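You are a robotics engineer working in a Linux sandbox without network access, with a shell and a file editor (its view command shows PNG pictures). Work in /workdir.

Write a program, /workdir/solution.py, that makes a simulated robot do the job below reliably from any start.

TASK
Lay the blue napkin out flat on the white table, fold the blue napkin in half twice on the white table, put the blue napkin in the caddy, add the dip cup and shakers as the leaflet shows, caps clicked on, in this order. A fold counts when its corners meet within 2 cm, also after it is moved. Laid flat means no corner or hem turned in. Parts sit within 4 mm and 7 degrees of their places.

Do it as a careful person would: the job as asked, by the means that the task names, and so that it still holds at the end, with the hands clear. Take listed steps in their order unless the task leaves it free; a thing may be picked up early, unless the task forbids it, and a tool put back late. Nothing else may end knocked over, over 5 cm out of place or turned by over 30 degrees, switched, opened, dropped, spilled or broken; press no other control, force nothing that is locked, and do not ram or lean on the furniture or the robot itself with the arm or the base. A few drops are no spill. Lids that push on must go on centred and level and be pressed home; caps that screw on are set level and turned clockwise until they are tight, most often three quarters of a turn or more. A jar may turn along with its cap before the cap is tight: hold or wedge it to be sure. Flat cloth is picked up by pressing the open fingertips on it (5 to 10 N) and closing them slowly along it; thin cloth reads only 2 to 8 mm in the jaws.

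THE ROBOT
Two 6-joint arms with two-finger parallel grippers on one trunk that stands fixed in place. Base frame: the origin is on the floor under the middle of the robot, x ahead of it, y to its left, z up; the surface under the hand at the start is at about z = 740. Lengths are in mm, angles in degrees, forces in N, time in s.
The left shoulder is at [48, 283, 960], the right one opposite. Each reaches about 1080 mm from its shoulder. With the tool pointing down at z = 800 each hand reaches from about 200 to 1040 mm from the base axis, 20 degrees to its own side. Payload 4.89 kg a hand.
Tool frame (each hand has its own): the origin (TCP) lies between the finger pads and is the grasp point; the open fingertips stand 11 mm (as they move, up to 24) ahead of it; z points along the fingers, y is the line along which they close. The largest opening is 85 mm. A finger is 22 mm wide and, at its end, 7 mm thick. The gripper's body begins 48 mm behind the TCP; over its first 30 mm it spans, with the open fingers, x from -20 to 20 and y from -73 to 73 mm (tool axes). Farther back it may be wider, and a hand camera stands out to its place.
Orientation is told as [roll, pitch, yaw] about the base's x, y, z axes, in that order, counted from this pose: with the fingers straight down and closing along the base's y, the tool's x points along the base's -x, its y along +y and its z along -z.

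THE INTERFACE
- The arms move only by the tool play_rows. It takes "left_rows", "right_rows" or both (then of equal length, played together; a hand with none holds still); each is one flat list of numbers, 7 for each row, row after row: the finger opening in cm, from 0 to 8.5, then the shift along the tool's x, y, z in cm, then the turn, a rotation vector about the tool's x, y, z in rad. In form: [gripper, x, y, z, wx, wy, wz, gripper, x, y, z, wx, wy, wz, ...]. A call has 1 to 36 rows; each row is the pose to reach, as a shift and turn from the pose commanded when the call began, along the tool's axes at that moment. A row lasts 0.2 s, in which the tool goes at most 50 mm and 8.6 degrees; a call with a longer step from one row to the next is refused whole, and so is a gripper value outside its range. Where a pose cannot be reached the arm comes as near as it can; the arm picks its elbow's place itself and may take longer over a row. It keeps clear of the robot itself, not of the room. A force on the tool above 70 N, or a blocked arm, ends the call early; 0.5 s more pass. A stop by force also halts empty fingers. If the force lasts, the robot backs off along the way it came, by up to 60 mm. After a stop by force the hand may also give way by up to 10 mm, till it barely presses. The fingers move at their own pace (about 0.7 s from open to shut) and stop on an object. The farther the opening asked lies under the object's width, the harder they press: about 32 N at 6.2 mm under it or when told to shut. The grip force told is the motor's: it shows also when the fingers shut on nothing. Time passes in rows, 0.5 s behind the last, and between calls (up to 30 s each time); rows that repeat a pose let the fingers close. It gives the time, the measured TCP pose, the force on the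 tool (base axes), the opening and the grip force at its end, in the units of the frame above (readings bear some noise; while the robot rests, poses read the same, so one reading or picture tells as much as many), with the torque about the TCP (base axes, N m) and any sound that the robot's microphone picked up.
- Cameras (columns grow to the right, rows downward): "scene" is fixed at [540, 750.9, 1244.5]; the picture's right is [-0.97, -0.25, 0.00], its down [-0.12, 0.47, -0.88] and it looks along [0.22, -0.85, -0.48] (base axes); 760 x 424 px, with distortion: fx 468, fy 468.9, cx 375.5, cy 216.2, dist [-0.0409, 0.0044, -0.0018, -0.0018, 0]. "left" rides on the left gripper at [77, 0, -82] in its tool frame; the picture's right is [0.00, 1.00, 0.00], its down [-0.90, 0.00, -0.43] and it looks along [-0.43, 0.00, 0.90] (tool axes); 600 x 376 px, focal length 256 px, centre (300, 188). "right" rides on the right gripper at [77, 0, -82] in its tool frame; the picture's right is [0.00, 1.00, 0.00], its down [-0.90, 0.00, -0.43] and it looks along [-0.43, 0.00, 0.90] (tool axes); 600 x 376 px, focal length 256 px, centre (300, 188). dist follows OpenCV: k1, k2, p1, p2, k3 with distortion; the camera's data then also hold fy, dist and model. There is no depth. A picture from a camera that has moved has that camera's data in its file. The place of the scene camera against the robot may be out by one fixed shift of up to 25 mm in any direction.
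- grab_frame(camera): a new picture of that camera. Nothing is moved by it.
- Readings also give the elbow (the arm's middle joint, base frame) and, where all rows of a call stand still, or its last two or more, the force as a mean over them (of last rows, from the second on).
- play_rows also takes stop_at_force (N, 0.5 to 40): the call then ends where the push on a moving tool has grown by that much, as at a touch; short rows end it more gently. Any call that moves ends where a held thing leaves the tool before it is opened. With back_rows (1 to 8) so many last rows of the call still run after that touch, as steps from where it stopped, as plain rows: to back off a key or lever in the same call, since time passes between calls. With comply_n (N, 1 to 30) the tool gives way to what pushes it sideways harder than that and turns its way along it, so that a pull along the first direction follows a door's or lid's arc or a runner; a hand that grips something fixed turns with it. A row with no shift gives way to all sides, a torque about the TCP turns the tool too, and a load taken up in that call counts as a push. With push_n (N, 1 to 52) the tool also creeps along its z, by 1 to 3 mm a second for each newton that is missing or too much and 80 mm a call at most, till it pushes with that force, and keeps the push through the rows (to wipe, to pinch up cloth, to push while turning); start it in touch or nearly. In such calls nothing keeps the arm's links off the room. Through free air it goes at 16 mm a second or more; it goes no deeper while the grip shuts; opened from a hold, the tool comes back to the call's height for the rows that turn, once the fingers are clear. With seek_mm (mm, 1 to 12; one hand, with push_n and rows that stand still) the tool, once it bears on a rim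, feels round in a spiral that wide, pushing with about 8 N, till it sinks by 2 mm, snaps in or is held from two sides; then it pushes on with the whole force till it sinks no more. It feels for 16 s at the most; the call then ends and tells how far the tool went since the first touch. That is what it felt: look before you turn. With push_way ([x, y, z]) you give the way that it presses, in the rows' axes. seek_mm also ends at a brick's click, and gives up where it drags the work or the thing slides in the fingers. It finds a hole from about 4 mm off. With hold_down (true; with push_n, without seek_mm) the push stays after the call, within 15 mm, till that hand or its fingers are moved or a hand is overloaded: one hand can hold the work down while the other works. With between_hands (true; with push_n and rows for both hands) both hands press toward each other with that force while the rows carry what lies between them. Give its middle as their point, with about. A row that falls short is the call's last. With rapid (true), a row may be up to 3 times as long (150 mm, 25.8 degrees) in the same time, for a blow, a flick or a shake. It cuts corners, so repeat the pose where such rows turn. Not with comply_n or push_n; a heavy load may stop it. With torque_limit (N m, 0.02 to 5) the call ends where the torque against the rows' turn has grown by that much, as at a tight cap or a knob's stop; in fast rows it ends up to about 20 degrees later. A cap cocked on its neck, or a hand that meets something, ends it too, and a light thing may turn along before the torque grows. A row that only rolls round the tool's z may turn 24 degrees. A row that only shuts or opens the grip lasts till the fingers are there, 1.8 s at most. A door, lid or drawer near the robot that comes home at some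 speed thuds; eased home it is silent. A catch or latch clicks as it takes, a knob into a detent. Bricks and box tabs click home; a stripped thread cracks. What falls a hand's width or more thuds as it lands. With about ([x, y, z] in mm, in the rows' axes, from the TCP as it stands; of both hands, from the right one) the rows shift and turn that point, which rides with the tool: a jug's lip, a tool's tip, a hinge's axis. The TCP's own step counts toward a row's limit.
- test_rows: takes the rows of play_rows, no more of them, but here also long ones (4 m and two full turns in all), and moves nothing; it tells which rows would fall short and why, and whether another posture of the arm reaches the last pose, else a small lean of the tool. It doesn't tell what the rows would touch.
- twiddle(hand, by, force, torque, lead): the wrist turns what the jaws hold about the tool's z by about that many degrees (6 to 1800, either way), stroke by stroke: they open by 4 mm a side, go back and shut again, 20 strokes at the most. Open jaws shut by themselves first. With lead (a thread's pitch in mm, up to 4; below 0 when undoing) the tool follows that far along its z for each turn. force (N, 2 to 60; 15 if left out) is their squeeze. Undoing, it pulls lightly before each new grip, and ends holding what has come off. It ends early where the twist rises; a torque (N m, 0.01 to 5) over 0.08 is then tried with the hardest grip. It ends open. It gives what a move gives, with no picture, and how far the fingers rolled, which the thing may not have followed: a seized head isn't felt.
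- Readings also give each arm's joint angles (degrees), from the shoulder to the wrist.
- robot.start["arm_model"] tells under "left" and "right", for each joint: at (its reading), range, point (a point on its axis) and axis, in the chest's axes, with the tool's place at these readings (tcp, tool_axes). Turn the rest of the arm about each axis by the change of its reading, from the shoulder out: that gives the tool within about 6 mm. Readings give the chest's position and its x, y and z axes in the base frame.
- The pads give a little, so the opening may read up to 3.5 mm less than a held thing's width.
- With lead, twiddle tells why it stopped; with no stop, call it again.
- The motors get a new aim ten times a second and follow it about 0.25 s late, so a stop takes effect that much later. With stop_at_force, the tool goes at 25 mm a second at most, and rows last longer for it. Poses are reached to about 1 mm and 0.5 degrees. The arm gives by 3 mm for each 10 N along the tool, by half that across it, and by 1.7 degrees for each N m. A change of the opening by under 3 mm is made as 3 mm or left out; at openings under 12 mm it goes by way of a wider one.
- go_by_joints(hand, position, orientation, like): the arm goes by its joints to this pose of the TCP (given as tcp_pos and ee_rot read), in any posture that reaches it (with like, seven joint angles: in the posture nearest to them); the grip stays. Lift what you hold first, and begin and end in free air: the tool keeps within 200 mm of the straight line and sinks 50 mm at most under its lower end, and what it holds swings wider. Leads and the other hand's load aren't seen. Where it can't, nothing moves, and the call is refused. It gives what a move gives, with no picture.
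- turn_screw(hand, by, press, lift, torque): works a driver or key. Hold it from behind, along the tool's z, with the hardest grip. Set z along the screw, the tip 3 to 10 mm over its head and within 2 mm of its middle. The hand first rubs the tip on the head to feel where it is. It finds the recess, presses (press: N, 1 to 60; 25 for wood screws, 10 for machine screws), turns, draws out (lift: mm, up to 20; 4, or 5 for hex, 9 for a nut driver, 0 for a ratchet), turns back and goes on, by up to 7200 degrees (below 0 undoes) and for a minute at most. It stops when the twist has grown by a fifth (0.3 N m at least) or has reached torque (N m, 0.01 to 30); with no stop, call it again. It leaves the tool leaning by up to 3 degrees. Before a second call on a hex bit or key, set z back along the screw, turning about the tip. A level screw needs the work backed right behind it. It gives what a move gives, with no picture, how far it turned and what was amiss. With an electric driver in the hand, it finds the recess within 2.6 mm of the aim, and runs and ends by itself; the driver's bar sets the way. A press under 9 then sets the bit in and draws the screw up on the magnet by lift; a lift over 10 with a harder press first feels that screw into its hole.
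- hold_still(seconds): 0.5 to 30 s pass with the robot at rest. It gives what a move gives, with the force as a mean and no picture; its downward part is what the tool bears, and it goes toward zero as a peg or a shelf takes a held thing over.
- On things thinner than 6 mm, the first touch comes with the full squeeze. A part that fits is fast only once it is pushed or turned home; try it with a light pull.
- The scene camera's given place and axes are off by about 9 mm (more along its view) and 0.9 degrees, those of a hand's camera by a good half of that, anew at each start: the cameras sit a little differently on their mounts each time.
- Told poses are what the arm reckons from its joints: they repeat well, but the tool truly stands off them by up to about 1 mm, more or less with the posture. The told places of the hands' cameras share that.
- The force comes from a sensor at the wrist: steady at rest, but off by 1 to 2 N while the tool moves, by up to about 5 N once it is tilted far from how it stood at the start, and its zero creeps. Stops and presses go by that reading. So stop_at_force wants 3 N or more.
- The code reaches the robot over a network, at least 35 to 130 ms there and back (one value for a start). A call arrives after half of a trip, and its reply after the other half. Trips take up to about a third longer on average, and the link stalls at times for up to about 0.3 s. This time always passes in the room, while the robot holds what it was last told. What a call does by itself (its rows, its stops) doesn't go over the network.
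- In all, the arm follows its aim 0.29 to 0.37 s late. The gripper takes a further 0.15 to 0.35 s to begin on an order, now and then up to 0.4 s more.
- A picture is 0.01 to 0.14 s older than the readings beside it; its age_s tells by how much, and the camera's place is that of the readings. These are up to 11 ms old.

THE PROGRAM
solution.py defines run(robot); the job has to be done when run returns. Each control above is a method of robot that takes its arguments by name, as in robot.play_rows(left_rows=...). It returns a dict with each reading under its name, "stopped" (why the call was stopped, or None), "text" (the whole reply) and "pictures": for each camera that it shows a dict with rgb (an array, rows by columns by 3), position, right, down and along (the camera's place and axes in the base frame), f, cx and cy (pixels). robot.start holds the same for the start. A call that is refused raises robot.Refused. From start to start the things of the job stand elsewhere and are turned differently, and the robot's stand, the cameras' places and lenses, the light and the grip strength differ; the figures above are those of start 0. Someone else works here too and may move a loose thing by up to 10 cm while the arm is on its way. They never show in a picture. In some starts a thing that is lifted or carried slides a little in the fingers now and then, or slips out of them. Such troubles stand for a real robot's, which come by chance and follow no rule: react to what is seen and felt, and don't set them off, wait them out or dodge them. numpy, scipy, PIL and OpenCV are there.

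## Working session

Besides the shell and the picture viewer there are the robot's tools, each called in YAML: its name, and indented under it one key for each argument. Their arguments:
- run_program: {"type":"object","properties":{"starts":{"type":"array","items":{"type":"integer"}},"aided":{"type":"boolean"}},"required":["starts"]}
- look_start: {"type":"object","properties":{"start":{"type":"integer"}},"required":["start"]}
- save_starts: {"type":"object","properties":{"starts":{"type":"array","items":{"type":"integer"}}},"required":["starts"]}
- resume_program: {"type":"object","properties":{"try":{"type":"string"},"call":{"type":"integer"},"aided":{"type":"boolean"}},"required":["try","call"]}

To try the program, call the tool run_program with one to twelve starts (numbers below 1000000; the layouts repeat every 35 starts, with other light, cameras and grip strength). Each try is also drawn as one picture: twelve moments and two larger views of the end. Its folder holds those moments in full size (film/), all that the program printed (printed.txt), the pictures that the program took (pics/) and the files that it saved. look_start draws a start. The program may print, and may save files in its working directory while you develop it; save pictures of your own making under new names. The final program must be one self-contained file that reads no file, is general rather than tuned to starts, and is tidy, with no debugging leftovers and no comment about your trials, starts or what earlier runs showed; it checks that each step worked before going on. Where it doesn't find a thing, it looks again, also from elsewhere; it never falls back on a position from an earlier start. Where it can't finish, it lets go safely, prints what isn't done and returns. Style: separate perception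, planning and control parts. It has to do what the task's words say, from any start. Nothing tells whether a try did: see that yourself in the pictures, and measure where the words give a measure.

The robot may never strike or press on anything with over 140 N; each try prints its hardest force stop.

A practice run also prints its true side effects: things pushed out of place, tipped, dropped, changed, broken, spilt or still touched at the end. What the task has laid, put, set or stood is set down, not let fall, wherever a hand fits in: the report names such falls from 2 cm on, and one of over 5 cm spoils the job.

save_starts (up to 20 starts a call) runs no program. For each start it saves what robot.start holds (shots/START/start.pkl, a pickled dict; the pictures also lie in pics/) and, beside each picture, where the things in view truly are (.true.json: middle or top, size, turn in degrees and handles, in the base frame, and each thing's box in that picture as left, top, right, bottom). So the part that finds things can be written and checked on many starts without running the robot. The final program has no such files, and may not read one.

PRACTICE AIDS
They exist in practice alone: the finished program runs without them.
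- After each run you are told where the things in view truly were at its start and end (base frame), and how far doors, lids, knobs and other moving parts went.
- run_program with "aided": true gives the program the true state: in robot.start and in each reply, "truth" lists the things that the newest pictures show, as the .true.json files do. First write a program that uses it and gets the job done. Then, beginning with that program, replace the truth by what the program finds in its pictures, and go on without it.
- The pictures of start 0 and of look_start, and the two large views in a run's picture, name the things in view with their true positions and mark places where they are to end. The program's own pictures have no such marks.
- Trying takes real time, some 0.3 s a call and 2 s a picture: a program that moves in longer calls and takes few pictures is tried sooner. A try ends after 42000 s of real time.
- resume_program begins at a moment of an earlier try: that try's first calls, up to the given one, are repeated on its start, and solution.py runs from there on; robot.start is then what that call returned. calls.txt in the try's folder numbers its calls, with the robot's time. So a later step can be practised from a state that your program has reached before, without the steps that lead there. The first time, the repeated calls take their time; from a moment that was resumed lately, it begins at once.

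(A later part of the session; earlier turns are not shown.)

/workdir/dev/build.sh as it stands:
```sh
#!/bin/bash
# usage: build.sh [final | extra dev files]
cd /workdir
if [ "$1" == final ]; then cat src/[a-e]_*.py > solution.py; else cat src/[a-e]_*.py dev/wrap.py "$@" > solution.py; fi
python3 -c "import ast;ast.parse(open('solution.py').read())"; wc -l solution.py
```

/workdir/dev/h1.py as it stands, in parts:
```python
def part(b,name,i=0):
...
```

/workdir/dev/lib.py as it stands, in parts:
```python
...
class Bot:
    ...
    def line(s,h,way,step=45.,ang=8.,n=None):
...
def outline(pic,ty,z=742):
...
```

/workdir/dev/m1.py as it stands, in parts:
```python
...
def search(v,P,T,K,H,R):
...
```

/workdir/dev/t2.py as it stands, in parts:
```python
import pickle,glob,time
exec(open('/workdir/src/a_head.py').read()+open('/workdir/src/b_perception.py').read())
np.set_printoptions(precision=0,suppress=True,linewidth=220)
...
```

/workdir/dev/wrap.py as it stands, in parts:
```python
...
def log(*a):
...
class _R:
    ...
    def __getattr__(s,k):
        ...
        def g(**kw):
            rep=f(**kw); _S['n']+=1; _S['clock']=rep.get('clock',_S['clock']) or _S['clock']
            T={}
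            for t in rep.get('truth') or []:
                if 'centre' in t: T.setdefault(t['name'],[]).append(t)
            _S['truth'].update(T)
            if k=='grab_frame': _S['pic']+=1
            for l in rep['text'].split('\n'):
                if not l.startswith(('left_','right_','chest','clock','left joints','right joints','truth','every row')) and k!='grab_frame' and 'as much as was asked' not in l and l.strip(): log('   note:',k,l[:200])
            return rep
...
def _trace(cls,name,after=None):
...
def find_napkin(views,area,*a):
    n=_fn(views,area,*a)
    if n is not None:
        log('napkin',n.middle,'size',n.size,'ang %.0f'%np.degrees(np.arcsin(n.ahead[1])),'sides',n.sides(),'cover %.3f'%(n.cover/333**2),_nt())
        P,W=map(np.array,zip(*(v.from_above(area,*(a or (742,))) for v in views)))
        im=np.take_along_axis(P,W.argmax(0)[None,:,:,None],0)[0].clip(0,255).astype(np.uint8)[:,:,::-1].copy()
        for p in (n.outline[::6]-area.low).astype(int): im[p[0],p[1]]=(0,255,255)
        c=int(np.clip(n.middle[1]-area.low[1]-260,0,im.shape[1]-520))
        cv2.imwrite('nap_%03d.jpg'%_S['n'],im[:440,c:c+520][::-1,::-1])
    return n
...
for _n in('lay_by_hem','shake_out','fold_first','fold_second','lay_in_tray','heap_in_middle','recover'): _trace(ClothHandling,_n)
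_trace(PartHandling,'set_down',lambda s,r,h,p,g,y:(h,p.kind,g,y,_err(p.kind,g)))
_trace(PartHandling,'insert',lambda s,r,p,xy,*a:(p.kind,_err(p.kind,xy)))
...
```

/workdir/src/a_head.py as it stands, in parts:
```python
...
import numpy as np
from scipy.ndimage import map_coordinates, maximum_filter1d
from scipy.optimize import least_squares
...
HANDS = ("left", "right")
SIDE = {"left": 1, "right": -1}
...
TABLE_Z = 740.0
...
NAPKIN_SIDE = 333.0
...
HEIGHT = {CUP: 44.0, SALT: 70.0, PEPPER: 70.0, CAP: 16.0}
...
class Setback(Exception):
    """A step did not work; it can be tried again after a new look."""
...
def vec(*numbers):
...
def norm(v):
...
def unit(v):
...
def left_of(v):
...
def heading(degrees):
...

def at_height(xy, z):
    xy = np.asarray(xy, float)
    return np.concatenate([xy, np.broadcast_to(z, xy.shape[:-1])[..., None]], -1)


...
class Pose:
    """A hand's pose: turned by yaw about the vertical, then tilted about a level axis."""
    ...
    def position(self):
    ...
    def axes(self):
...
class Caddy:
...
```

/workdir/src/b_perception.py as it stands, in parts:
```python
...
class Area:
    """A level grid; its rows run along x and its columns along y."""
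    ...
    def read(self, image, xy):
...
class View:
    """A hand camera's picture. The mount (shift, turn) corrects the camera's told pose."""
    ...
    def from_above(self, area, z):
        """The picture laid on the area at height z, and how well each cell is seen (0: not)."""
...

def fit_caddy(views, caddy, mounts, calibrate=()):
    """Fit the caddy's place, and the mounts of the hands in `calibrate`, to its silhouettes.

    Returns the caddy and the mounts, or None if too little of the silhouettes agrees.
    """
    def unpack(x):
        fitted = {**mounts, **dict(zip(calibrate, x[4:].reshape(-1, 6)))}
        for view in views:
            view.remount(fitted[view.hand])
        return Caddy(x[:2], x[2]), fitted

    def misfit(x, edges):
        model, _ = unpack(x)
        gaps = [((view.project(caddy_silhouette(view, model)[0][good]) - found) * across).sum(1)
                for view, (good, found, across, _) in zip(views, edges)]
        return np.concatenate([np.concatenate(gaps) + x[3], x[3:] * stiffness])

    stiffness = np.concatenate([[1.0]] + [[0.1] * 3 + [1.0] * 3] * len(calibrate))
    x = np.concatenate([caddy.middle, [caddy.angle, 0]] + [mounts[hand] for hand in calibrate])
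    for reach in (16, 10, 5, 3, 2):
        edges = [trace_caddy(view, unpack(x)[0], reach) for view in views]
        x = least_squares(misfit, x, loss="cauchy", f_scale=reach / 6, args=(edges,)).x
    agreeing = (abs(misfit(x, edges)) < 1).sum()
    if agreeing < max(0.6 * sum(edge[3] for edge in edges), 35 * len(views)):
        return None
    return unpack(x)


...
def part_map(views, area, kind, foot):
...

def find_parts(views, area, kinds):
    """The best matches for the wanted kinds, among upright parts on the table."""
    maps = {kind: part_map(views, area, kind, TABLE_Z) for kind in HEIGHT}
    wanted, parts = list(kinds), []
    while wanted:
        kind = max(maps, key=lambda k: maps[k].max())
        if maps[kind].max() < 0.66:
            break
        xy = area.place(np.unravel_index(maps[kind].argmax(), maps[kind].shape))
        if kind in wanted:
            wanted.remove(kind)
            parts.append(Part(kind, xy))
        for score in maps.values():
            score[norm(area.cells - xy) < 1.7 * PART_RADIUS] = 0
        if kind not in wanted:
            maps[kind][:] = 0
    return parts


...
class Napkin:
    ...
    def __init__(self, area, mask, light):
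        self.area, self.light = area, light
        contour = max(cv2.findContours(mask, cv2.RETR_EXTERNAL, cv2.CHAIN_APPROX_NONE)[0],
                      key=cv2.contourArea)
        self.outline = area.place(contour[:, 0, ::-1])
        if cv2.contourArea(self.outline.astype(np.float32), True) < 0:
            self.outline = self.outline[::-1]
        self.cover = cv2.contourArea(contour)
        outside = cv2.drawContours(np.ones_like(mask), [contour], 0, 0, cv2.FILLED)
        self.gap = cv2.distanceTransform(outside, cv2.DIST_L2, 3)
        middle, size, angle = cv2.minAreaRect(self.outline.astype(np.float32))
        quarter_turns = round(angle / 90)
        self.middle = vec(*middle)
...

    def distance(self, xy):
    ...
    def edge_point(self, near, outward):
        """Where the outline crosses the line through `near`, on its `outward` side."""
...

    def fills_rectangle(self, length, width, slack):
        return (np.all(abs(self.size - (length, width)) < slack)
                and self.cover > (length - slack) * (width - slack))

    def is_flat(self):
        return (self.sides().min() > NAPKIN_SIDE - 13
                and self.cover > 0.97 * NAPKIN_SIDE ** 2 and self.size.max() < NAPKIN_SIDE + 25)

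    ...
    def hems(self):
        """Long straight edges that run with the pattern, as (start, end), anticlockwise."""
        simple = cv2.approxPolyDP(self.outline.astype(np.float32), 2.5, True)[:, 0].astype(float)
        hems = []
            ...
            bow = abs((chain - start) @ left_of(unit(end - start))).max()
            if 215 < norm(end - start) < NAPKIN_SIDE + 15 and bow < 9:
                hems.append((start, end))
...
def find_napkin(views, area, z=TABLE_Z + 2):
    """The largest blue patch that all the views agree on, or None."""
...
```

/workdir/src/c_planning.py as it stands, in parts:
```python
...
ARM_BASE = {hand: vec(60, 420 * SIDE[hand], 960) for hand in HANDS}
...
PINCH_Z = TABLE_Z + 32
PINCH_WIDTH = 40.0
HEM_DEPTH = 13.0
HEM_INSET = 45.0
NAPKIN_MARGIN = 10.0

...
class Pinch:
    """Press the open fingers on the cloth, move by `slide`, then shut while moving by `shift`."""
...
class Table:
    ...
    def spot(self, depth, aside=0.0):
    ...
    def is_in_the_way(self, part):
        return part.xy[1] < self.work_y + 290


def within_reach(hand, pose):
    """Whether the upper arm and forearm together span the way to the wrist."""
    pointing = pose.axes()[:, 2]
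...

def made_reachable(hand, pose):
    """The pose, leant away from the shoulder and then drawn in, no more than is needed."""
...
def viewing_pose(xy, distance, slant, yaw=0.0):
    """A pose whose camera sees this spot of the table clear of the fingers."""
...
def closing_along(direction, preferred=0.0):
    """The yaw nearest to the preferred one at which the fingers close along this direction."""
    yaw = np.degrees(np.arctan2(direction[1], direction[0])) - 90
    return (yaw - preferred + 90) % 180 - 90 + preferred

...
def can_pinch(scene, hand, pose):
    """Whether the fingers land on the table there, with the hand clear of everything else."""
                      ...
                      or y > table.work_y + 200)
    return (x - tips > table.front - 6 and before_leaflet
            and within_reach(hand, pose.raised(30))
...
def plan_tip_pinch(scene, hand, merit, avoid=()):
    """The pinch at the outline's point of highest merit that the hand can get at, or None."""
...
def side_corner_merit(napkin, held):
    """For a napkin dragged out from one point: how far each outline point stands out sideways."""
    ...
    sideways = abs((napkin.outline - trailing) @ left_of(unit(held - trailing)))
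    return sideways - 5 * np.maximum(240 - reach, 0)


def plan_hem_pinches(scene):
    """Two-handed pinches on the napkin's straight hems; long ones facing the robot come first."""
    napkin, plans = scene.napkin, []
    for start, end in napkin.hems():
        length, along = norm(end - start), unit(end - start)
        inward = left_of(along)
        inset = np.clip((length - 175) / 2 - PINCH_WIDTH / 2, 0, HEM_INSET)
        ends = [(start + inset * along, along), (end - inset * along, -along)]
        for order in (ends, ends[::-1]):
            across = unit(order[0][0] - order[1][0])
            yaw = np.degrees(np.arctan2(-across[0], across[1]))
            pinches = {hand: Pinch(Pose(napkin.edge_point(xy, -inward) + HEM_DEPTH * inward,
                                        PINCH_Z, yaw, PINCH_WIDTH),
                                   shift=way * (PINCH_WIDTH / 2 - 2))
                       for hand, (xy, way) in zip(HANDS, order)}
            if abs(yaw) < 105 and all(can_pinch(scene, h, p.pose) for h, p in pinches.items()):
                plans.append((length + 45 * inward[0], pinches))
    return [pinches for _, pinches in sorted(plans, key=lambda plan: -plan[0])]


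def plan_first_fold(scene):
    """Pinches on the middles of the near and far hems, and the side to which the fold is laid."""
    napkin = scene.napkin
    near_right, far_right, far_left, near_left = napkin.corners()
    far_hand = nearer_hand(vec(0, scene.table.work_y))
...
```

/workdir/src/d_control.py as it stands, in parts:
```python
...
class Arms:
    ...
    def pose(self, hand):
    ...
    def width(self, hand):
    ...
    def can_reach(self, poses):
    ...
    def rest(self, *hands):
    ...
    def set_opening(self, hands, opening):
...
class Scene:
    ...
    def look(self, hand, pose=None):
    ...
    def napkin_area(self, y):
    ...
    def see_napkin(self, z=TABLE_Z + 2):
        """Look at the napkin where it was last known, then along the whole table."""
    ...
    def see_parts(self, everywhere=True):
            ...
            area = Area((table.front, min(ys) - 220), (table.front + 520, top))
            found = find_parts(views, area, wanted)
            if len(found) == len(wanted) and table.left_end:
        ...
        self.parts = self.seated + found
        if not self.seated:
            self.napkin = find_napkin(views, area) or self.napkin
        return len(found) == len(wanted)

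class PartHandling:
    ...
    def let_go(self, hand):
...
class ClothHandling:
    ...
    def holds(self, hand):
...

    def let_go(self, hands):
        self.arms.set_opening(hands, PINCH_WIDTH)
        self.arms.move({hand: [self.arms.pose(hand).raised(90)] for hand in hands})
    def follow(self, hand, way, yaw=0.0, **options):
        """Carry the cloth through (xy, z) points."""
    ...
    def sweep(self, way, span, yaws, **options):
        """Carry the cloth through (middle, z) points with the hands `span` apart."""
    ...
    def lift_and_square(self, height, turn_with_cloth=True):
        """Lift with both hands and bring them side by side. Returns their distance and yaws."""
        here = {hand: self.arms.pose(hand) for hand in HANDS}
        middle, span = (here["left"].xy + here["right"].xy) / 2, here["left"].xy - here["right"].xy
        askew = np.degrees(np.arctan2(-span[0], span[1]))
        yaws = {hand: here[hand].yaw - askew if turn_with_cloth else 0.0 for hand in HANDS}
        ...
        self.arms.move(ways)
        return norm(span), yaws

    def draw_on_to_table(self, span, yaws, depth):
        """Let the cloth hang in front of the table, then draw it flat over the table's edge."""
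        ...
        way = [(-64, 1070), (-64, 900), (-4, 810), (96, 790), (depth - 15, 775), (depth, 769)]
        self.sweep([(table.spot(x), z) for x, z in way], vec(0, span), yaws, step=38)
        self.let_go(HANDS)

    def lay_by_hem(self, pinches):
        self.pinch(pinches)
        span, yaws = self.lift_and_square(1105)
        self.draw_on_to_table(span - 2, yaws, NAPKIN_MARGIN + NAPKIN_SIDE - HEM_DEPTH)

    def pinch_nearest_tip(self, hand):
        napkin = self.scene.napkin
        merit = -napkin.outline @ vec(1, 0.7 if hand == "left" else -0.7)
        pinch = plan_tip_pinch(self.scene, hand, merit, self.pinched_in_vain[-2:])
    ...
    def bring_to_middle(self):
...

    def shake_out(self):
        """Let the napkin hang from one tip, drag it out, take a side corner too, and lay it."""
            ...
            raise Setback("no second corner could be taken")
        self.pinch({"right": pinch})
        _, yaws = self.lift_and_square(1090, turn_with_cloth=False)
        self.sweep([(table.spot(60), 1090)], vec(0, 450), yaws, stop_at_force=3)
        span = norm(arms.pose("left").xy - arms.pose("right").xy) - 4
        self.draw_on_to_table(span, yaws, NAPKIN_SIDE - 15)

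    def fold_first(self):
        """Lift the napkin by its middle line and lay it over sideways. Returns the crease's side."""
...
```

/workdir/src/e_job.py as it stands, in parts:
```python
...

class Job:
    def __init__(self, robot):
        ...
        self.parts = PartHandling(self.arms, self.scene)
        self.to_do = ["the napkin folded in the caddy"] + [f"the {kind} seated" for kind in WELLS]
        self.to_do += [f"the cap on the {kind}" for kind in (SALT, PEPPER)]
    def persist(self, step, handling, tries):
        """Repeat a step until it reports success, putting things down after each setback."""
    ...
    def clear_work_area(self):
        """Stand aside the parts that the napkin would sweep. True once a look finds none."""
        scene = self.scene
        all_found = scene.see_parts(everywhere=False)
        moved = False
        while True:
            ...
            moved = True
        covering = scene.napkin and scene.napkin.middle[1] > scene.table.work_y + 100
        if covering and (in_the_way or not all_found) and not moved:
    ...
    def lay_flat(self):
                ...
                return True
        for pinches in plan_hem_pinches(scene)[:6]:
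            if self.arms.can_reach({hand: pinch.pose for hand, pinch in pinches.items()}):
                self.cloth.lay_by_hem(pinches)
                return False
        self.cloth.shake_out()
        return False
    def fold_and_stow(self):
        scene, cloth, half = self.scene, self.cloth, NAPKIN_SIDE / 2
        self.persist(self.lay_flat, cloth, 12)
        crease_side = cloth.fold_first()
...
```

View /workdir/dev/a.jpg

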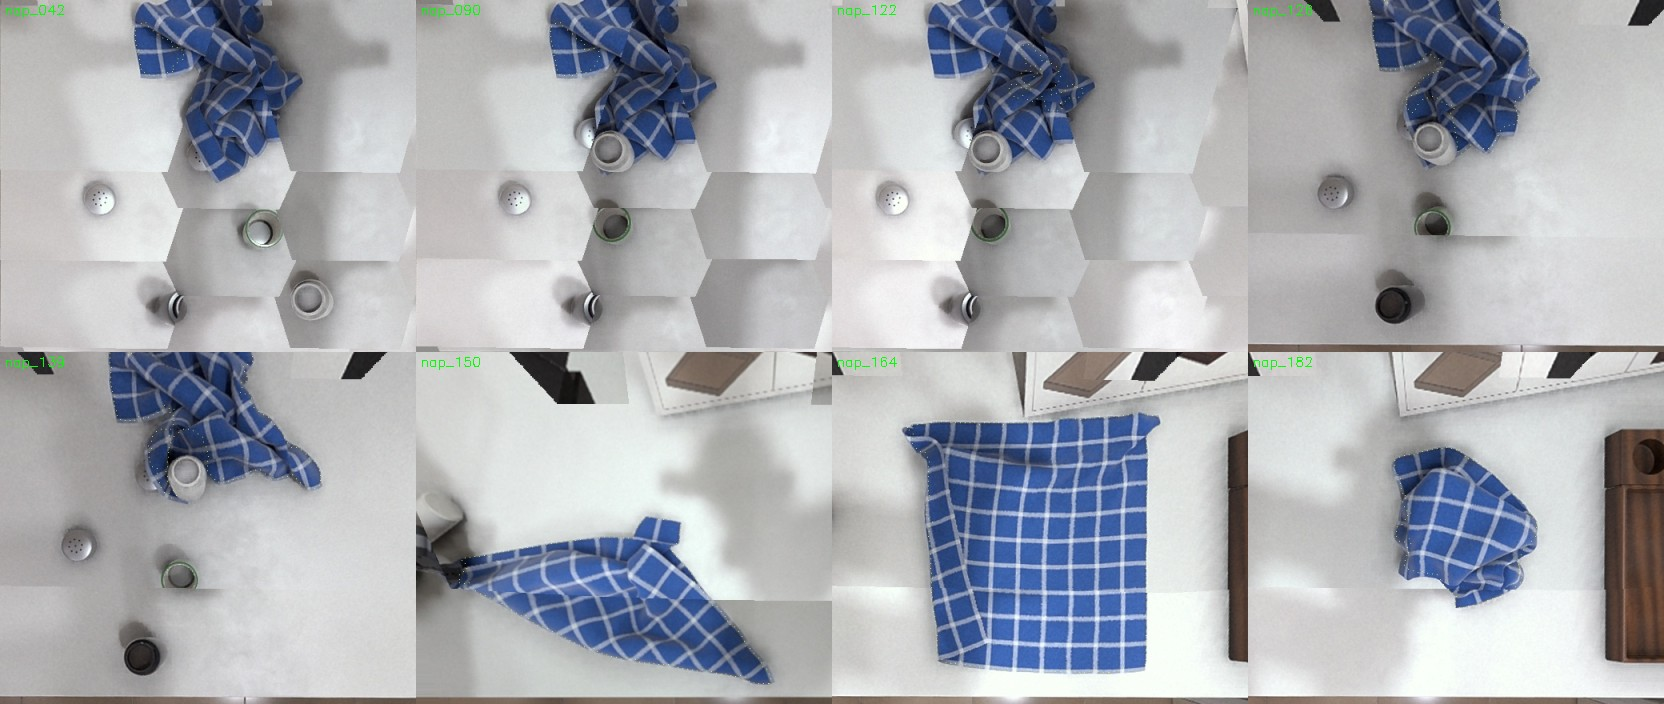

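```bash
cd /workdir; cat > /tmp/ed.py <<'E'
import sys
def sub(f,a,b,n=1):
    p='/workdir/'+f; s=open(p).read()
    assert s.count(a)>=1,(f,a[:60])
    assert n!=1 or s.count(a)==1,('many',f,a[:60])
    open(p,'w').write(s.replace(a,b))
def between(f,a,b,new):
    p='/workdir/'+f; s=open(p).read(); i=s.index(a); j=s.index(b,i+1) if b else len(s)
    open(p,'w').write(s[:i]+new+s[j:])
A,B,C,D,J='src/a_head.py','src/b_perception.py','src/c_planning.py','src/d_control.py','src/e_job.py'
E
cp /tmp/ed.py dev/ed.py; cat > /tmp/p1.py <<'E'
exec(open('/workdir/dev/ed.py').read())
sub(A,"import map_coordinates, maximum_filter1d","import map_coordinates, maximum_filter1d, uniform_filter1d")
sub(B,'''def find_parts(views, area, kinds):
    """The best matches for the wanted kinds, among upright parts on the table."""
    maps = {kind: part_map(views, area, kind, TABLE_Z) for kind in HEIGHT}''','''def find_parts(views, area, bare, kinds):
    """The best matches for the wanted kinds, among upright parts on the area's bare cells."""
    maps = {kind: part_map(views, area, kind, TABLE_Z) * bare for kind in HEIGHT}''')
sub(B,"self.cover = cv2.contourArea(contour)\n","self.cover = cv2.contourArea(contour) / NAPKIN_SIDE ** 2\n")
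sub(B,"and self.cover > (length - slack) * (width - slack))","and self.cover * NAPKIN_SIDE ** 2 > (length - slack) * (width - slack))")
sub(B,"self.cover > 0.97 * NAPKIN_SIDE ** 2 and","self.cover > 0.97 and")
sub(B,'''    def fills_rectangle(''','''    def sharpness(self):
        """How far each outline point stands out from its neighbours: about 11 at a corner."""
        smooth = uniform_filter1d(self.outline, 55, axis=0, mode="wrap")
        inward = left_of(unit(np.roll(smooth, -1, 0) - np.roll(smooth, 1, 0)))
        return ((smooth - self.outline) * inward).sum(1)

    def fills_rectangle(''')
sub(B,'''"""Long straight edges that run with the pattern, as (start, end), anticlockwise."""''','''"""Straight edges that run with the pattern where the napkin has its full width.

        Each is given as (start, end), anticlockwise.
        """''')
sub(B,'''            if 215 < norm(end - start) < NAPKIN_SIDE + 15 and bow < 9:''','''            width = np.ptp(self.outline @ unit(end - start))
            if 240 < norm(end - start) < NAPKIN_SIDE + 15 and bow < 9 and width > NAPKIN_SIDE - 20:''')
between(C,"def within_reach(","def made_reachable",'''def wrist_joints(hand, pose):
    """Where the arm's three wrist joints are, from the forearm's end to the hand."""
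    pointing = pose.axes()[:, 2]
    last = pose.position() - 242 * pointing
    x, y, _ = last - ARM_BASE[hand]
    swing = np.arctan2(y, x) + SIDE[hand] * np.arcsin(127 / max(np.hypot(x, y), 127))
    aside = at_height(left_of(heading(np.degrees(swing))), 0.0)
    middle = last - 100 * unit(np.cross(pointing, aside))
    return np.array([middle + 127 * SIDE[hand] * aside, middle, last])


def within_reach(hand, pose):
    """Whether the upper arm and forearm together span the way to the wrist."""
    return norm(wrist_joints(hand, pose)[0] - ARM_BASE[hand]) < 806


def arms_clear(poses):
    left, right = (wrist_joints(hand, poses[hand]) for hand in HANDS)
    return norm(left[:, None] - right).min() > 140


''')
sub(C,'''        return part.xy[1] < self.work_y + 290
''','''        return part.xy[1] < self.work_y + 290

    def is_by_leaflet(self, xy):
        return (xy[..., 0] > self.back) & (xy[..., 1] < self.work_y + 135)
''')
sub(C,"HEM_INSET = 45.0\n","HEM_INSET = 30.0\nTOP_LAYER_DEPTH = 28.0\n")
sub(C,"return (x - tips > table.front - 6 and before_leaflet","return (x > table.front + 5 and before_leaflet")
sub(C,"return sideways - 5 * np.maximum(240 - reach, 0)","return sideways + 3 * napkin.sharpness() - 5 * np.maximum(220 - reach, 0)")
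between(C,"def plan_hem_pinches(","def plan_first_fold",'''def plan_hem_pinches(scene):
    """Two-handed pinches across the napkin's hems; long ones facing the robot come first.

    Where the napkin is mostly doubled, both fingers go on the cloth to take the top layer alone.
    """
    napkin, plans = scene.napkin, []
    depth = HEM_DEPTH if napkin.cover > 0.68 else TOP_LAYER_DEPTH
    for start, end in napkin.hems():
        along = unit(end - start)
        inward = left_of(along)
        spots = [napkin.edge_point(xy, -inward) + depth * inward
                 for xy in (start + HEM_INSET * along, end - HEM_INSET * along)]
        for left, right in (spots, spots[::-1]):
            askew = bearing(left - right) - 90
            poses = {hand: Pose(xy, PINCH_Z, closing_along(inward, askew / 2 - 20 * SIDE[hand]), 38)
                     for hand, xy in zip(HANDS, (left, right))}
            if (abs(askew) < 105 and arms_clear(poses)
                    and all(can_pinch(scene, hand, pose) for hand, pose in poses.items())):
                plans.append((norm(end - start) + 25 * inward[0], poses))
    plans.sort(key=lambda plan: -plan[0])
    return [{hand: Pinch(pose) for hand, pose in poses.items()} for _, poses in plans]


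''')
sub(A,'''def at_height(''','''def bearing(v):
    """The direction of v, from -90 to 270."""
    return 90 + np.degrees(np.arctan2(-v[0], v[1]))


def at_height(''')
sub(C,'''    yaw = np.degrees(np.arctan2(direction[1], direction[0])) - 90
    return (yaw - preferred + 90) % 180 - 90 + preferred''','''    return (bearing(direction) - preferred) % 180 - 90 + preferred''')
sub(D,"askew = np.degrees(np.arctan2(-span[0], span[1]))","askew = bearing(span) - 90")
sub(D,'''            found = find_parts(views, area, wanted)''','''            bare = ~table.is_by_leaflet(area.cells)
            if self.napkin:
                bare &= self.napkin.distance(area.cells) > 0
            found = find_parts(views, area, bare, wanted)''')
sub(D,'''        if not self.seated:
            self.napkin = find_napkin(views, area) or self.napkin
''','')
sub(D,'''    def let_go(self, hands):
        self.arms.set_opening(hands, PINCH_WIDTH)''','''    def let_go(self, hands, opening=PINCH_WIDTH):
        self.arms.set_opening(hands, opening)''')
sub(D,'''vec(0, span), yaws, step=38)
        self.let_go(HANDS)''','''vec(0, span), yaws, step=38)
        self.let_go(HANDS, 26)''')
sub(D,"NAPKIN_MARGIN + NAPKIN_SIDE - HEM_DEPTH)","NAPKIN_MARGIN + NAPKIN_SIDE - 18)")
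sub(D,'''        merit = -napkin.outline @ vec(1, 0.7 if hand == "left" else -0.7)''','''        merit = 8 * napkin.sharpness() - napkin.outline @ vec(0.3, 0.2 * SIDE[hand])''')
sub(D,"pinch_nearest_tip","pinch_sharp_tip",0)
between(D,"    def shake_out(","        self.pinch({\"right\": pinch})",'''    def drag_out(self):
        """Let the napkin hang from the left hand, then drag it out. Returns where it is held."""
        scene, table = self.scene, self.scene.table
        self.follow("left", [(scene.napkin.middle, 950), (table.spot(216, 100), 1205),
                             (table.spot(156, -200), 1205), (table.spot(156), 990),
                             (table.spot(156, 160), 820), (table.spot(156, 240), 785)])
        views = [scene.look("right", viewing_pose(table.spot(depth, -70), 330, slant))
                 for depth, slant in ((110, 5), (250, 12))]
        scene.napkin = find_napkin(views, scene.napkin_area(table.work_y))
        if not (scene.napkin and self.holds("left")):
            raise Setback("the napkin was lost while it was dragged out")
        return self.arms.pose("left").xy

    def pinch_best(self, hand, merit):
        pinch = plan_tip_pinch(self.scene, hand, merit)
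        if pinch is None:
            raise Setback("no corner of the napkin can be got at")
        self.pinch({hand: pinch})

    def shake_out(self):
        """Drag the napkin out by a corner, take a side corner too, and lay it."""
        arms, scene, table = self.arms, self.scene, self.scene.table
        if not self.pinch_sharp_tip("left"):
            return self.bring_to_middle()
        held = self.drag_out()
        reach = norm(scene.napkin.outline - held)
        if reach.max() < NAPKIN_SIDE - 15:
            # So short a trail isn't held by a corner, but its end, which hung lowest, is one.
            self.let_go(["left"])
            arms.rest("right")
            self.pinch_best("left", reach + 4 * scene.napkin.sharpness())
            held = self.drag_out()
        self.pinch_best("right", side_corner_merit(scene.napkin, held))
''')
sub(D,'''        self.pinch({"right": pinch})
        _, yaws''','''        _, yaws''')
sub(J,'''        scene = self.scene
        all_found =''','''        scene = self.scene
        scene.see_napkin()
        all_found =''')
sub(J,"covering = scene.napkin and scene.napkin.middle","covering = scene.napkin.middle")
sub(J,'''        for pinches in plan_hem_pinches(scene)[:6]:
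            if self.arms.can_reach({hand: pinch.pose for hand, pinch in pinches.items()}):
                self.cloth.lay_by_hem(pinches)
                return False
        self.cloth.shake_out()''','''        for pinches in plan_hem_pinches(scene)[:6] if self.hem_lays < 4 else ():
            if self.arms.can_reach({hand: pinch.pose for hand, pinch in pinches.items()}):
                self.hem_lays += 1
                self.cloth.lay_by_hem(pinches)
                return False
        self.hem_lays = 0
        self.cloth.shake_out()''')
sub(J,'''        self.to_do = ["the napkin''','''        self.hem_lays = 0
        self.to_do = ["the napkin''')
sub(J,"self.persist(self.lay_flat, cloth, 12)","self.persist(self.lay_flat, cloth, ROUNDS)")
sub(J,"class Job:","ROUNDS = 16\n\n\nclass Job:")
sub('dev/wrap.py',"(n.cover/333**2)","(n.cover)")
sub('dev/wrap.py',"'every row'))","'every row')) and 'hardest press' not in l and 'stops so far' not in l")
E
python3 /tmp/p1.py; cat > dev/v1.py <<'E'
def variant(key):
    global HEM_INSET,ROUNDS
    HEM_INSET=(18.,30.,45.)[key%3]; log('variant',HEM_INSET); ROUNDS=8
_p=Job.persist
def _pers(s,step,h,tries): return _p(s,step,h,1 if step==s.fold_and_stow else tries)
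Job.persist=_pers
E
dev/build.sh dev/v1.py; cat dev/t2.py | head -40; cat dev/fake.py | head -30
```

```text
1603 solution.py
import pickle,glob,time
exec(open('/workdir/src/a_head.py').read()+open('/workdir/src/b_perception.py').read())
np.set_printoptions(precision=0,suppress=True,linewidth=220)
M=pickle.load(open('dev/mounts.pkl','rb')); Z=np.zeros(6)
L=lambda f: pickle.load(open(f,'rb'))
for s in M:
    PL=[L(f'runs/023_start{s}/l{i}.pkl') for i in range(6)]; VL=[View('left',p,M[s]) for p in PL]
    TT=[t for p in PL for t in p['truth']]; ty=[t for t in TT if t['name']=='white table'][0]['top'][1]; nap=np.array([t for t in TT if t['name']=='blue napkin'][0]['centre'][:2])
    T={(t['name'],tuple(t['centre'][:2])) for t in TT if t['name'] in HEIGHT}
    area=Area((520,ty),(1000,ty+600)); o=''; o2=''
    for k in HEIGHT:
        mp=part_map(VL,area,k,740); bg=mp.copy(); o+=' | '+k[:4]; cross=0
        for n,c in T:
            near=norm(area.cells-c)<34; bg[near]=0
            if n==k: o+=' %.2f'%mp[near].max()
            else: cross=max(cross,mp[near].max())
        p=area.place(np.unravel_index(bg.argmax(),bg.shape)); o+=' x%.2f bg %.2f nap%d'%(cross,bg.max(),norm(p-nap))
    for i in range(5):
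        p=L(f'runs/007_start{s}/part{i}.pkl'); v=View('left',p,M[s])
        t=min([t for t in p['truth'] if t['name'] in HEIGHT],key=lambda t:norm(v.project(np.array(t['centre']))-[300,190])); c=np.array(t['centre'][:2])
        a=Area(c-70,c+70,.5); near=norm(a.cells-c)<25
        o2+=' %s'%t['name'][:2]+','.join(('*' if k==t['name'] else '')+'%.0f'%(10*part_map([v],a,k,740)[near].max()) for k in HEIGHT)
    print(s,o,'||',o2)
# offline smoke test of the planners on saved pictures
import pickle,glob,time
exec(''.join(open(f).read() for f in sorted(glob.glob('/workdir/src/[a-e]_*.py'))))
np.set_printoptions(precision=0,suppress=True,linewidth=220)
class S: pass
for f in sorted(glob.glob('runs/009*/e_tri.pkl')+glob.glob('runs/010*/e_tri.pkl')+glob.glob('runs/010*/j_flat.pkl')):
    p=pickle.load(open(f,'rb')); ty=[t for t in p['truth'] if t['name']=='white table'][0]['top'][1]
    s=S(); s.table=Table(504,ty+620,ty+48); s.caddy=Caddy(vec(689,ty-310),0); s.parts=[]
    t=time.time(); s.napkin=n=find_napkin([View('left',p,np.zeros(6))],Area((496,ty-370),(1040,ty+470)))
    P=plan_hem_pinches(s)
    print(f[5:],n.is_flat(),len(n.hems()),len(P),P and [(q.pose.xy,round(q.pose.yaw)) for q in P[0].values()],'%.1f'%(time.time()-t))
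    plan_tip_pinch(s,'left',side_corner_merit(n,vec(660,ty+290))); plan_first_fold(s); plan_second_fold(n,1); plan_scoop(n,740)
s.parts=[Part(CUP,vec(600,ty+100)),Part(SALT,vec(620,ty+260)),Part(CAP,vec(700,ty+400))]
t=time.time(); y=plan_grip_yaw(s,s.parts[0]); g=plan_parking(s,s.parts[0],y); print(y,g,plan_relay(s,s.parts[0],y),plan_carry(s,s.parts[0],'left',g,y)[1],time.time()-t)
print(viewing_pose(vec(690,-340),420,5),made_reachable('left',Pose(vec(660,-305),1205)))
```

```bash
cd /workdir; ls runs/025_start101/pics | head -5; ls runs/025_start101/pics | wc -l; cat runs/025_start101/pics/$(ls runs/025_start101/pics | grep json | sed -n 30p) | head -c 700; echo; sed -n 88,97p runs/025_start101/calls.txt | cut -c1-150
```

```text
000_left.json
000_left.png
000_right.json
000_right.png
000_scene.json
110
{"position": [587.3, -38.0, 1072.3], "right": [0.0012, 1.0, 0.0026], "down": [0.9667, -0.0018, 0.2558], "along": [0.2558, 0.0022, -0.9667], "f": 255.5, "cx": 300.0, "cy": 188.0, "age_s": 0.021}
88 179.4 s play_rows
89 180.8 s play_rows
90 184.9 s play_rows
91 187.5 s play_rows
92 187.5 s grab_frame
93 189.5 s play_rows
94 189.5 s grab_frame
95 193.3 s play_rows
96 193.4 s test_rows
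97 198.0 s play_rows
```

```bash
cd /workdir; cat > dev/off.py <<'E'
# offline helpers: load a run's pictures
import pickle,glob,time,json,re,os,sys
exec(''.join(open(f).read() for f in sorted(glob.glob('/workdir/src/[a-e]_*.py'))))
np.set_printoptions(precision=1,suppress=True,linewidth=220)
class S: pass
def grabs(d): return [int(l.split()[0]) for l in open(d+'/calls.txt') if 'grab_frame' in l]
def mounts(d):
    l=[l for l in open(d+'/log.txt') if 'calibrate' in l][0]
    m={h:np.array(eval(re.search("'%s': array\((\[.*?\])"%h,l).group(1))) for h in HANDS}
    c=eval(re.search(r"middle=array\((\[.*?\])",l).group(1))
    return m,Caddy(vec(*c),0),Table(504,c[1]+930,c[1]+358)
def load(d,call,m):
    F=sorted(f for f in glob.glob(d+'/pics/*.png') if '/000_' not in f); f=F[grabs(d).index(call)]
    p=json.load(open(f[:-4]+'.json')); p['rgb']=cv2.imread(f)[:,:,::-1]; h='left' if 'left' in f else 'right'
    return View(h,p,m[h])
def scene_at(d,call,z=742,n=2):
    m,c,t=mounts(d); G=grabs(d); i=G.index(call); V=[load(d,k,m) for k in G[i-n+1:i+1]]
    s=S(); s.table=t; s.caddy=c; s.parts=[]; y=V[0].position[1]; s.views=V
    s.area=Area((496,y-420),(1044,y+420)); s.napkin=find_napkin(V,s.area,z); return s
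def picture(s,z=742):
    P,W=map(np.array,zip(*(v.from_above(s.area,z) for v in s.views)))
    return np.take_along_axis(P,W.argmax(0)[None,:,:,None],0)[0].clip(0,255).astype(np.uint8)[:,:,::-1].copy()
def px(s,p): return tuple(int(v) for v in (p-s.area.low)[::-1])
def crop(s,im,text,w=480,h=400):
    c=int(np.clip(s.napkin.middle[1]-s.area.low[1]-w/2,0,im.shape[1]-w)); im=im[:h,c:c+w][::-1,::-1].copy()
    cv2.putText(im,text,(4,20),0,0.7,(0,0,255),2); return im
def sheet(ims,cols,sc,out='dev/a.jpg'):
    ims=[cv2.resize(i,None,fx=sc,fy=sc,interpolation=cv2.INTER_AREA) for i in ims]
    while len(ims)%cols: ims.append(ims[0]*0)
    cv2.imwrite(out,np.vstack([np.hstack(ims[i:i+cols]) for i in range(0,len(ims),cols)]),[1,88])
def draw_pinch(s,im,pose,col=(0,0,255)):
    c=left_of(heading(pose.yaw)); a=heading(pose.yaw)
    for g in(-1,1): cv2.line(im,px(s,pose.xy+g*c*(pose.opening/2+3)-11*a),px(s,pose.xy+g*c*(pose.opening/2+3)+11*a),col,5)
E
cat > /tmp/t.py <<'E'
exec(open('dev/off.py').read())
ims=[]
for d in sorted(glob.glob('runs/025_*')):
    L=open(d+'/log.txt').read().split('\n'); k=0
    for a,b in zip(L,L[1:]):
        if (a.endswith('shake_out') or a.endswith('lay_by_hem') and k<2) and ' napkin ' in b:
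            k+=a.endswith('lay_by_hem')
            call=int(b.split()[1][1:]); s=scene_at(d,call); im=picture(s); n=s.napkin
            for st,en in n.hems(): cv2.line(im,px(s,st),px(s,en),(0,255,0),2)
            P=plan_hem_pinches(s)
            if P:
                for h,col in(('left',(0,0,255)),('right',(0,200,255))): draw_pinch(s,im,P[0][h].pose,col)
            else: draw_pinch(s,im,plan_tip_pinch(s,'left',8*n.sharpness()-n.outline@vec(.3,.2)).pose,(255,0,255))
            ims.append(crop(s,im,'%s c%d %.2f'%(d[-3:],call,n.cover)))
sheet(ims[:35],7,.55)
E
python3 /tmp/t.py
```

```text
<string>:9: SyntaxWarning: invalid escape sequence '\('
```

View /workdir/dev/a.jpg

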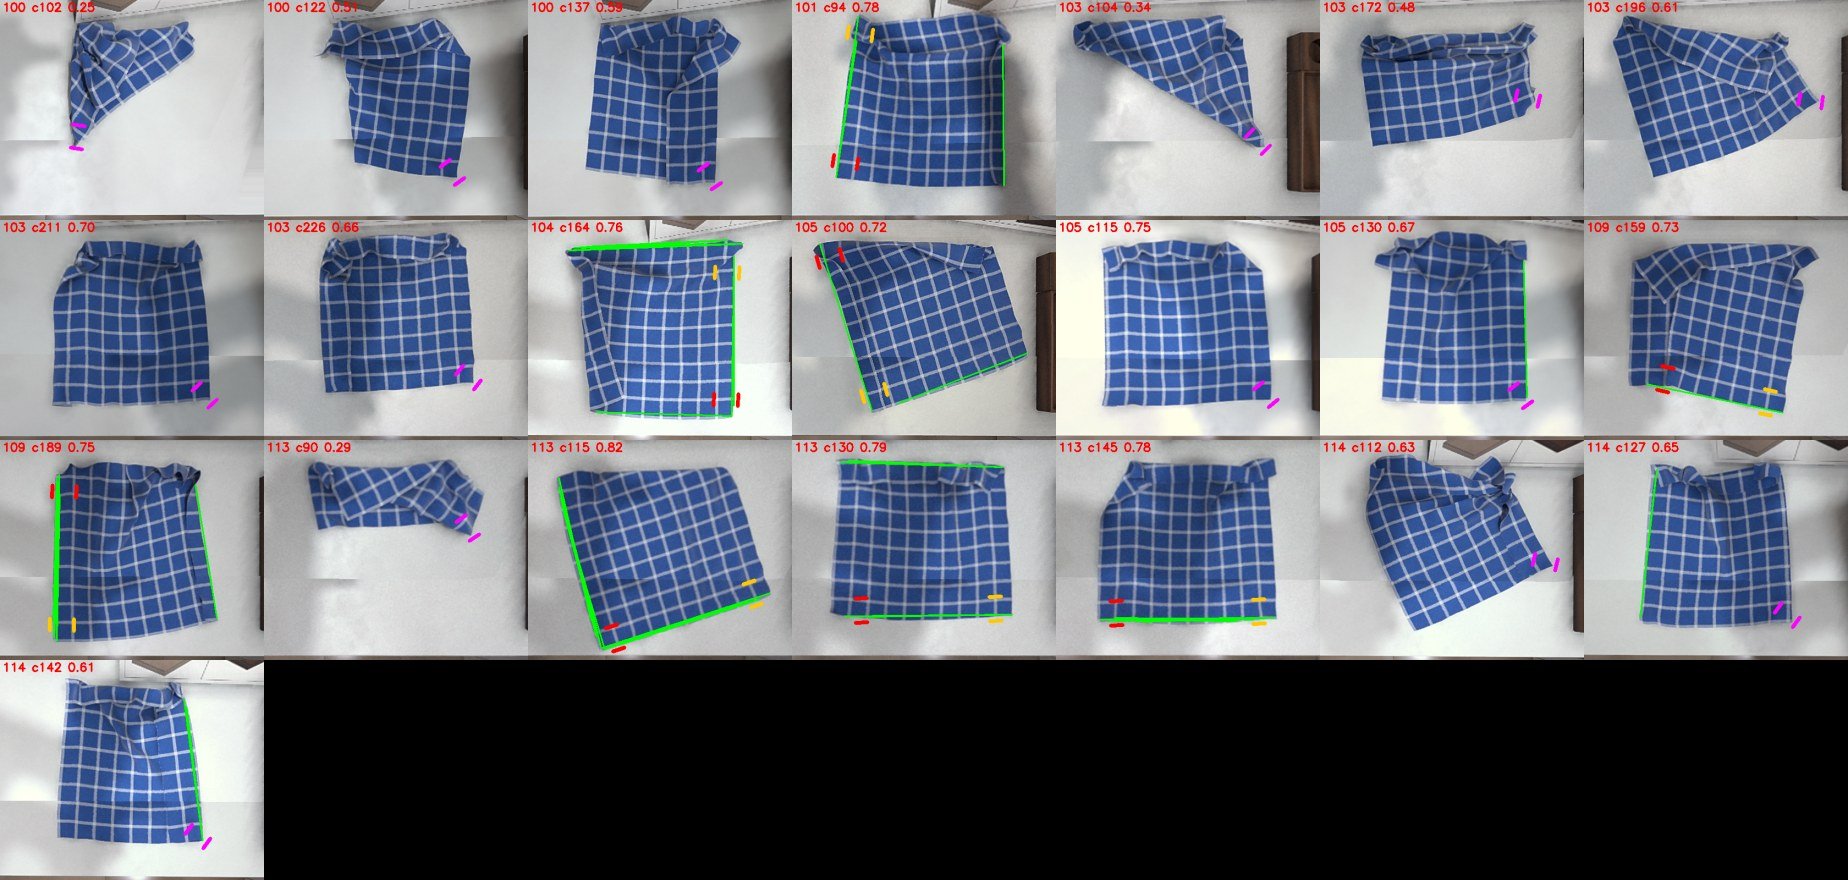

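```bash
cd /workdir; sed -i 's/re.search("/re.search(r"/' dev/off.py; cat > /tmp/p1.py <<'E'
exec(open('/workdir/dev/ed.py').read())
sub(B,'''"""Straight edges that run with the pattern where the napkin has its full width.

        Each is given as (start, end), anticlockwise.
        """''','''"""Long straight edges that run with the pattern, as (start, end), anticlockwise."""''')
sub(B,'''            width = np.ptp(self.outline @ unit(end - start))
            if 240 < norm(end - start) < NAPKIN_SIDE + 15 and bow < 9 and width > NAPKIN_SIDE - 20:''','''            if 245 < norm(end - start) < NAPKIN_SIDE + 15 and bow < 13:''')
sub(C,"napkin.cover > 0.68 else TOP_LAYER_DEPTH\n","napkin.cover > 0.57 else TOP_LAYER_DEPTH\n    facing_bonus = np.clip(250 * (1 - napkin.cover), 10, 50)\n")
sub(C,"+ 25 * inward[0], poses","+ facing_bonus * inward[0], poses")
between(D,"    def lay_by_hem(","    def pinch_sharp_tip",'''    def pull_taut(self, yaws, most):
        """Move the hands apart until the cloth between them pulls. Returns their distance."""
        left, right = (self.arms.pose(hand) for hand in HANDS)
        if norm(left.xy - right.xy) < most - 6:
            self.sweep([((left.xy + right.xy) / 2, left.z)], vec(0, most), yaws, stop_at_force=3)
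        return norm(self.arms.pose("left").xy - self.arms.pose("right").xy)

    def lay_by_hem(self, pinches):
        self.pinch(pinches)
        yaws = self.lift_and_square(1105)
        span = self.pull_taut(yaws, NAPKIN_SIDE - 2 * HEM_INSET)
        self.draw_on_to_table(span - 2, yaws, NAPKIN_MARGIN + NAPKIN_SIDE - 18)

''')
sub(D,"Returns their distance and yaws.","Returns their yaws.")
sub(D,"return norm(span), yaws","return yaws")
between(D,"        _, yaws = self.lift_and_square(1090","    def fold_first",'''        yaws = self.lift_and_square(1090, turn_with_cloth=False)
        self.draw_on_to_table(self.pull_taut(yaws, 450) - 4, yaws, NAPKIN_SIDE - 15)

''')
sub(D,"arms, scene, table = self.arms, self.scene, self.scene.table\n        if not self.pinch_sharp","arms, scene = self.arms, self.scene\n        if not self.pinch_sharp")
sub('dev/wrap.py',"_trace(PartHandling,'set_down'","_trace(ClothHandling,'pull_taut',lambda s,r,*a:(round(r),))\n_trace(PartHandling,'set_down'")
E
python3 /tmp/p1.py; dev/build.sh dev/v1.py; python3 /tmp/t.py
```

```text
1607 solution.py
```

View /workdir/dev/a.jpg

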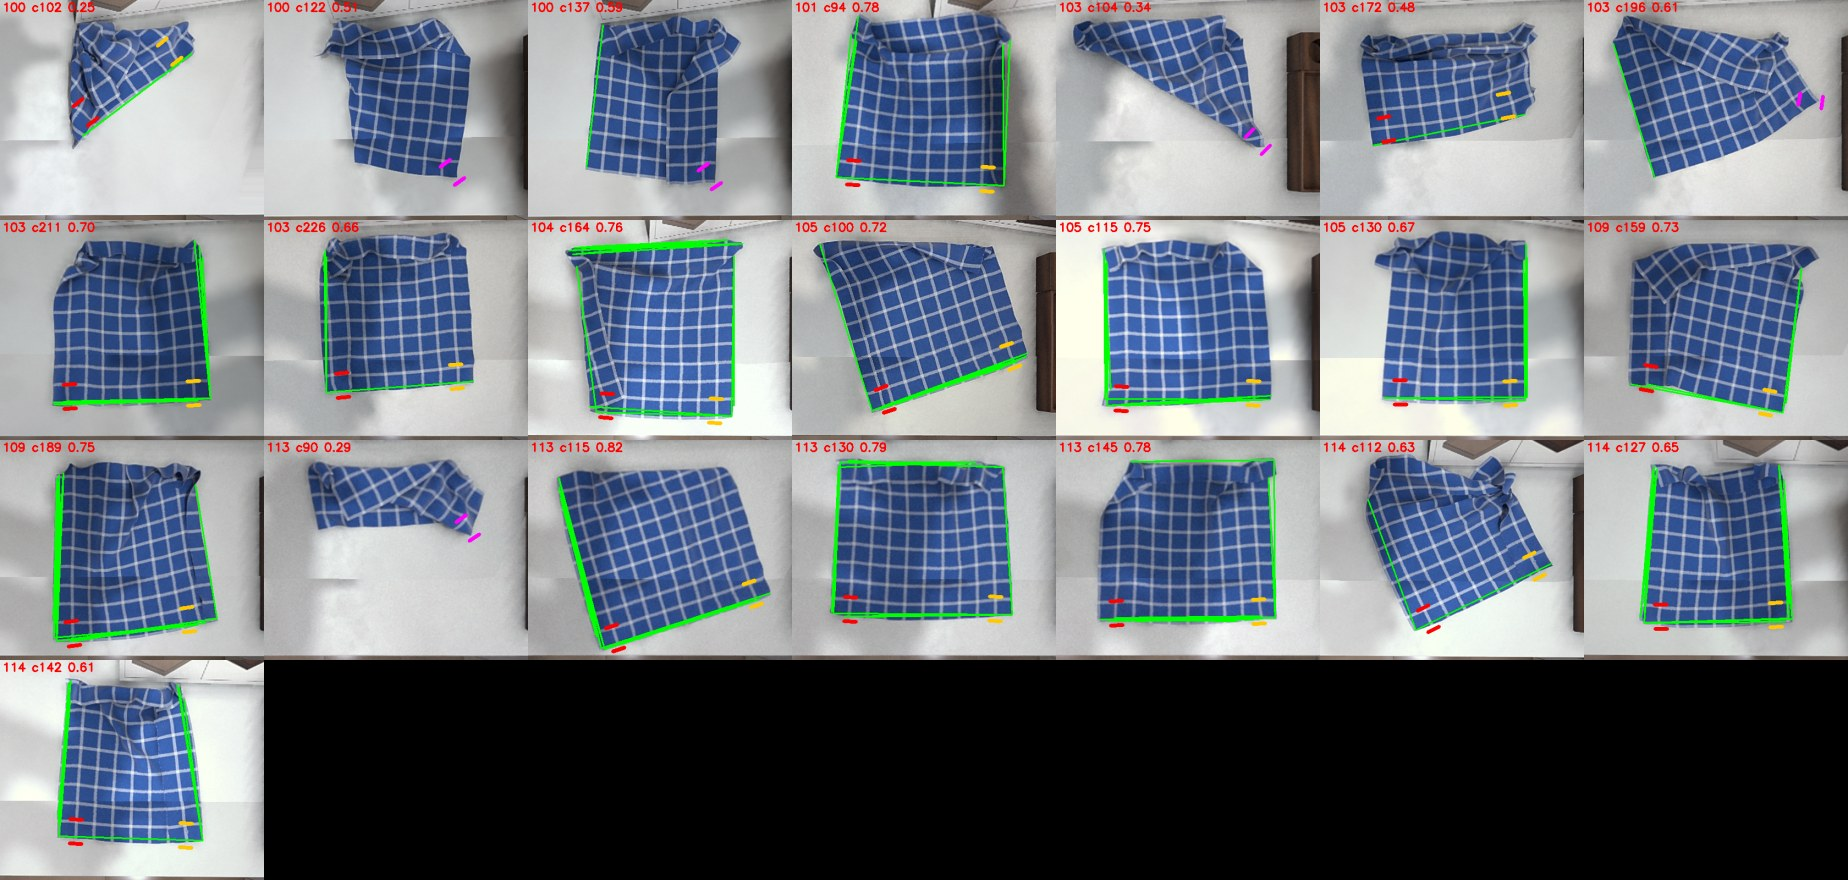

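```bash
cd /workdir; sed -i 's/and bow < 13:/and bow < 18:/' src/b_perception.py; dev/build.sh dev/v1.py
```

```text
1607 solution.py
```

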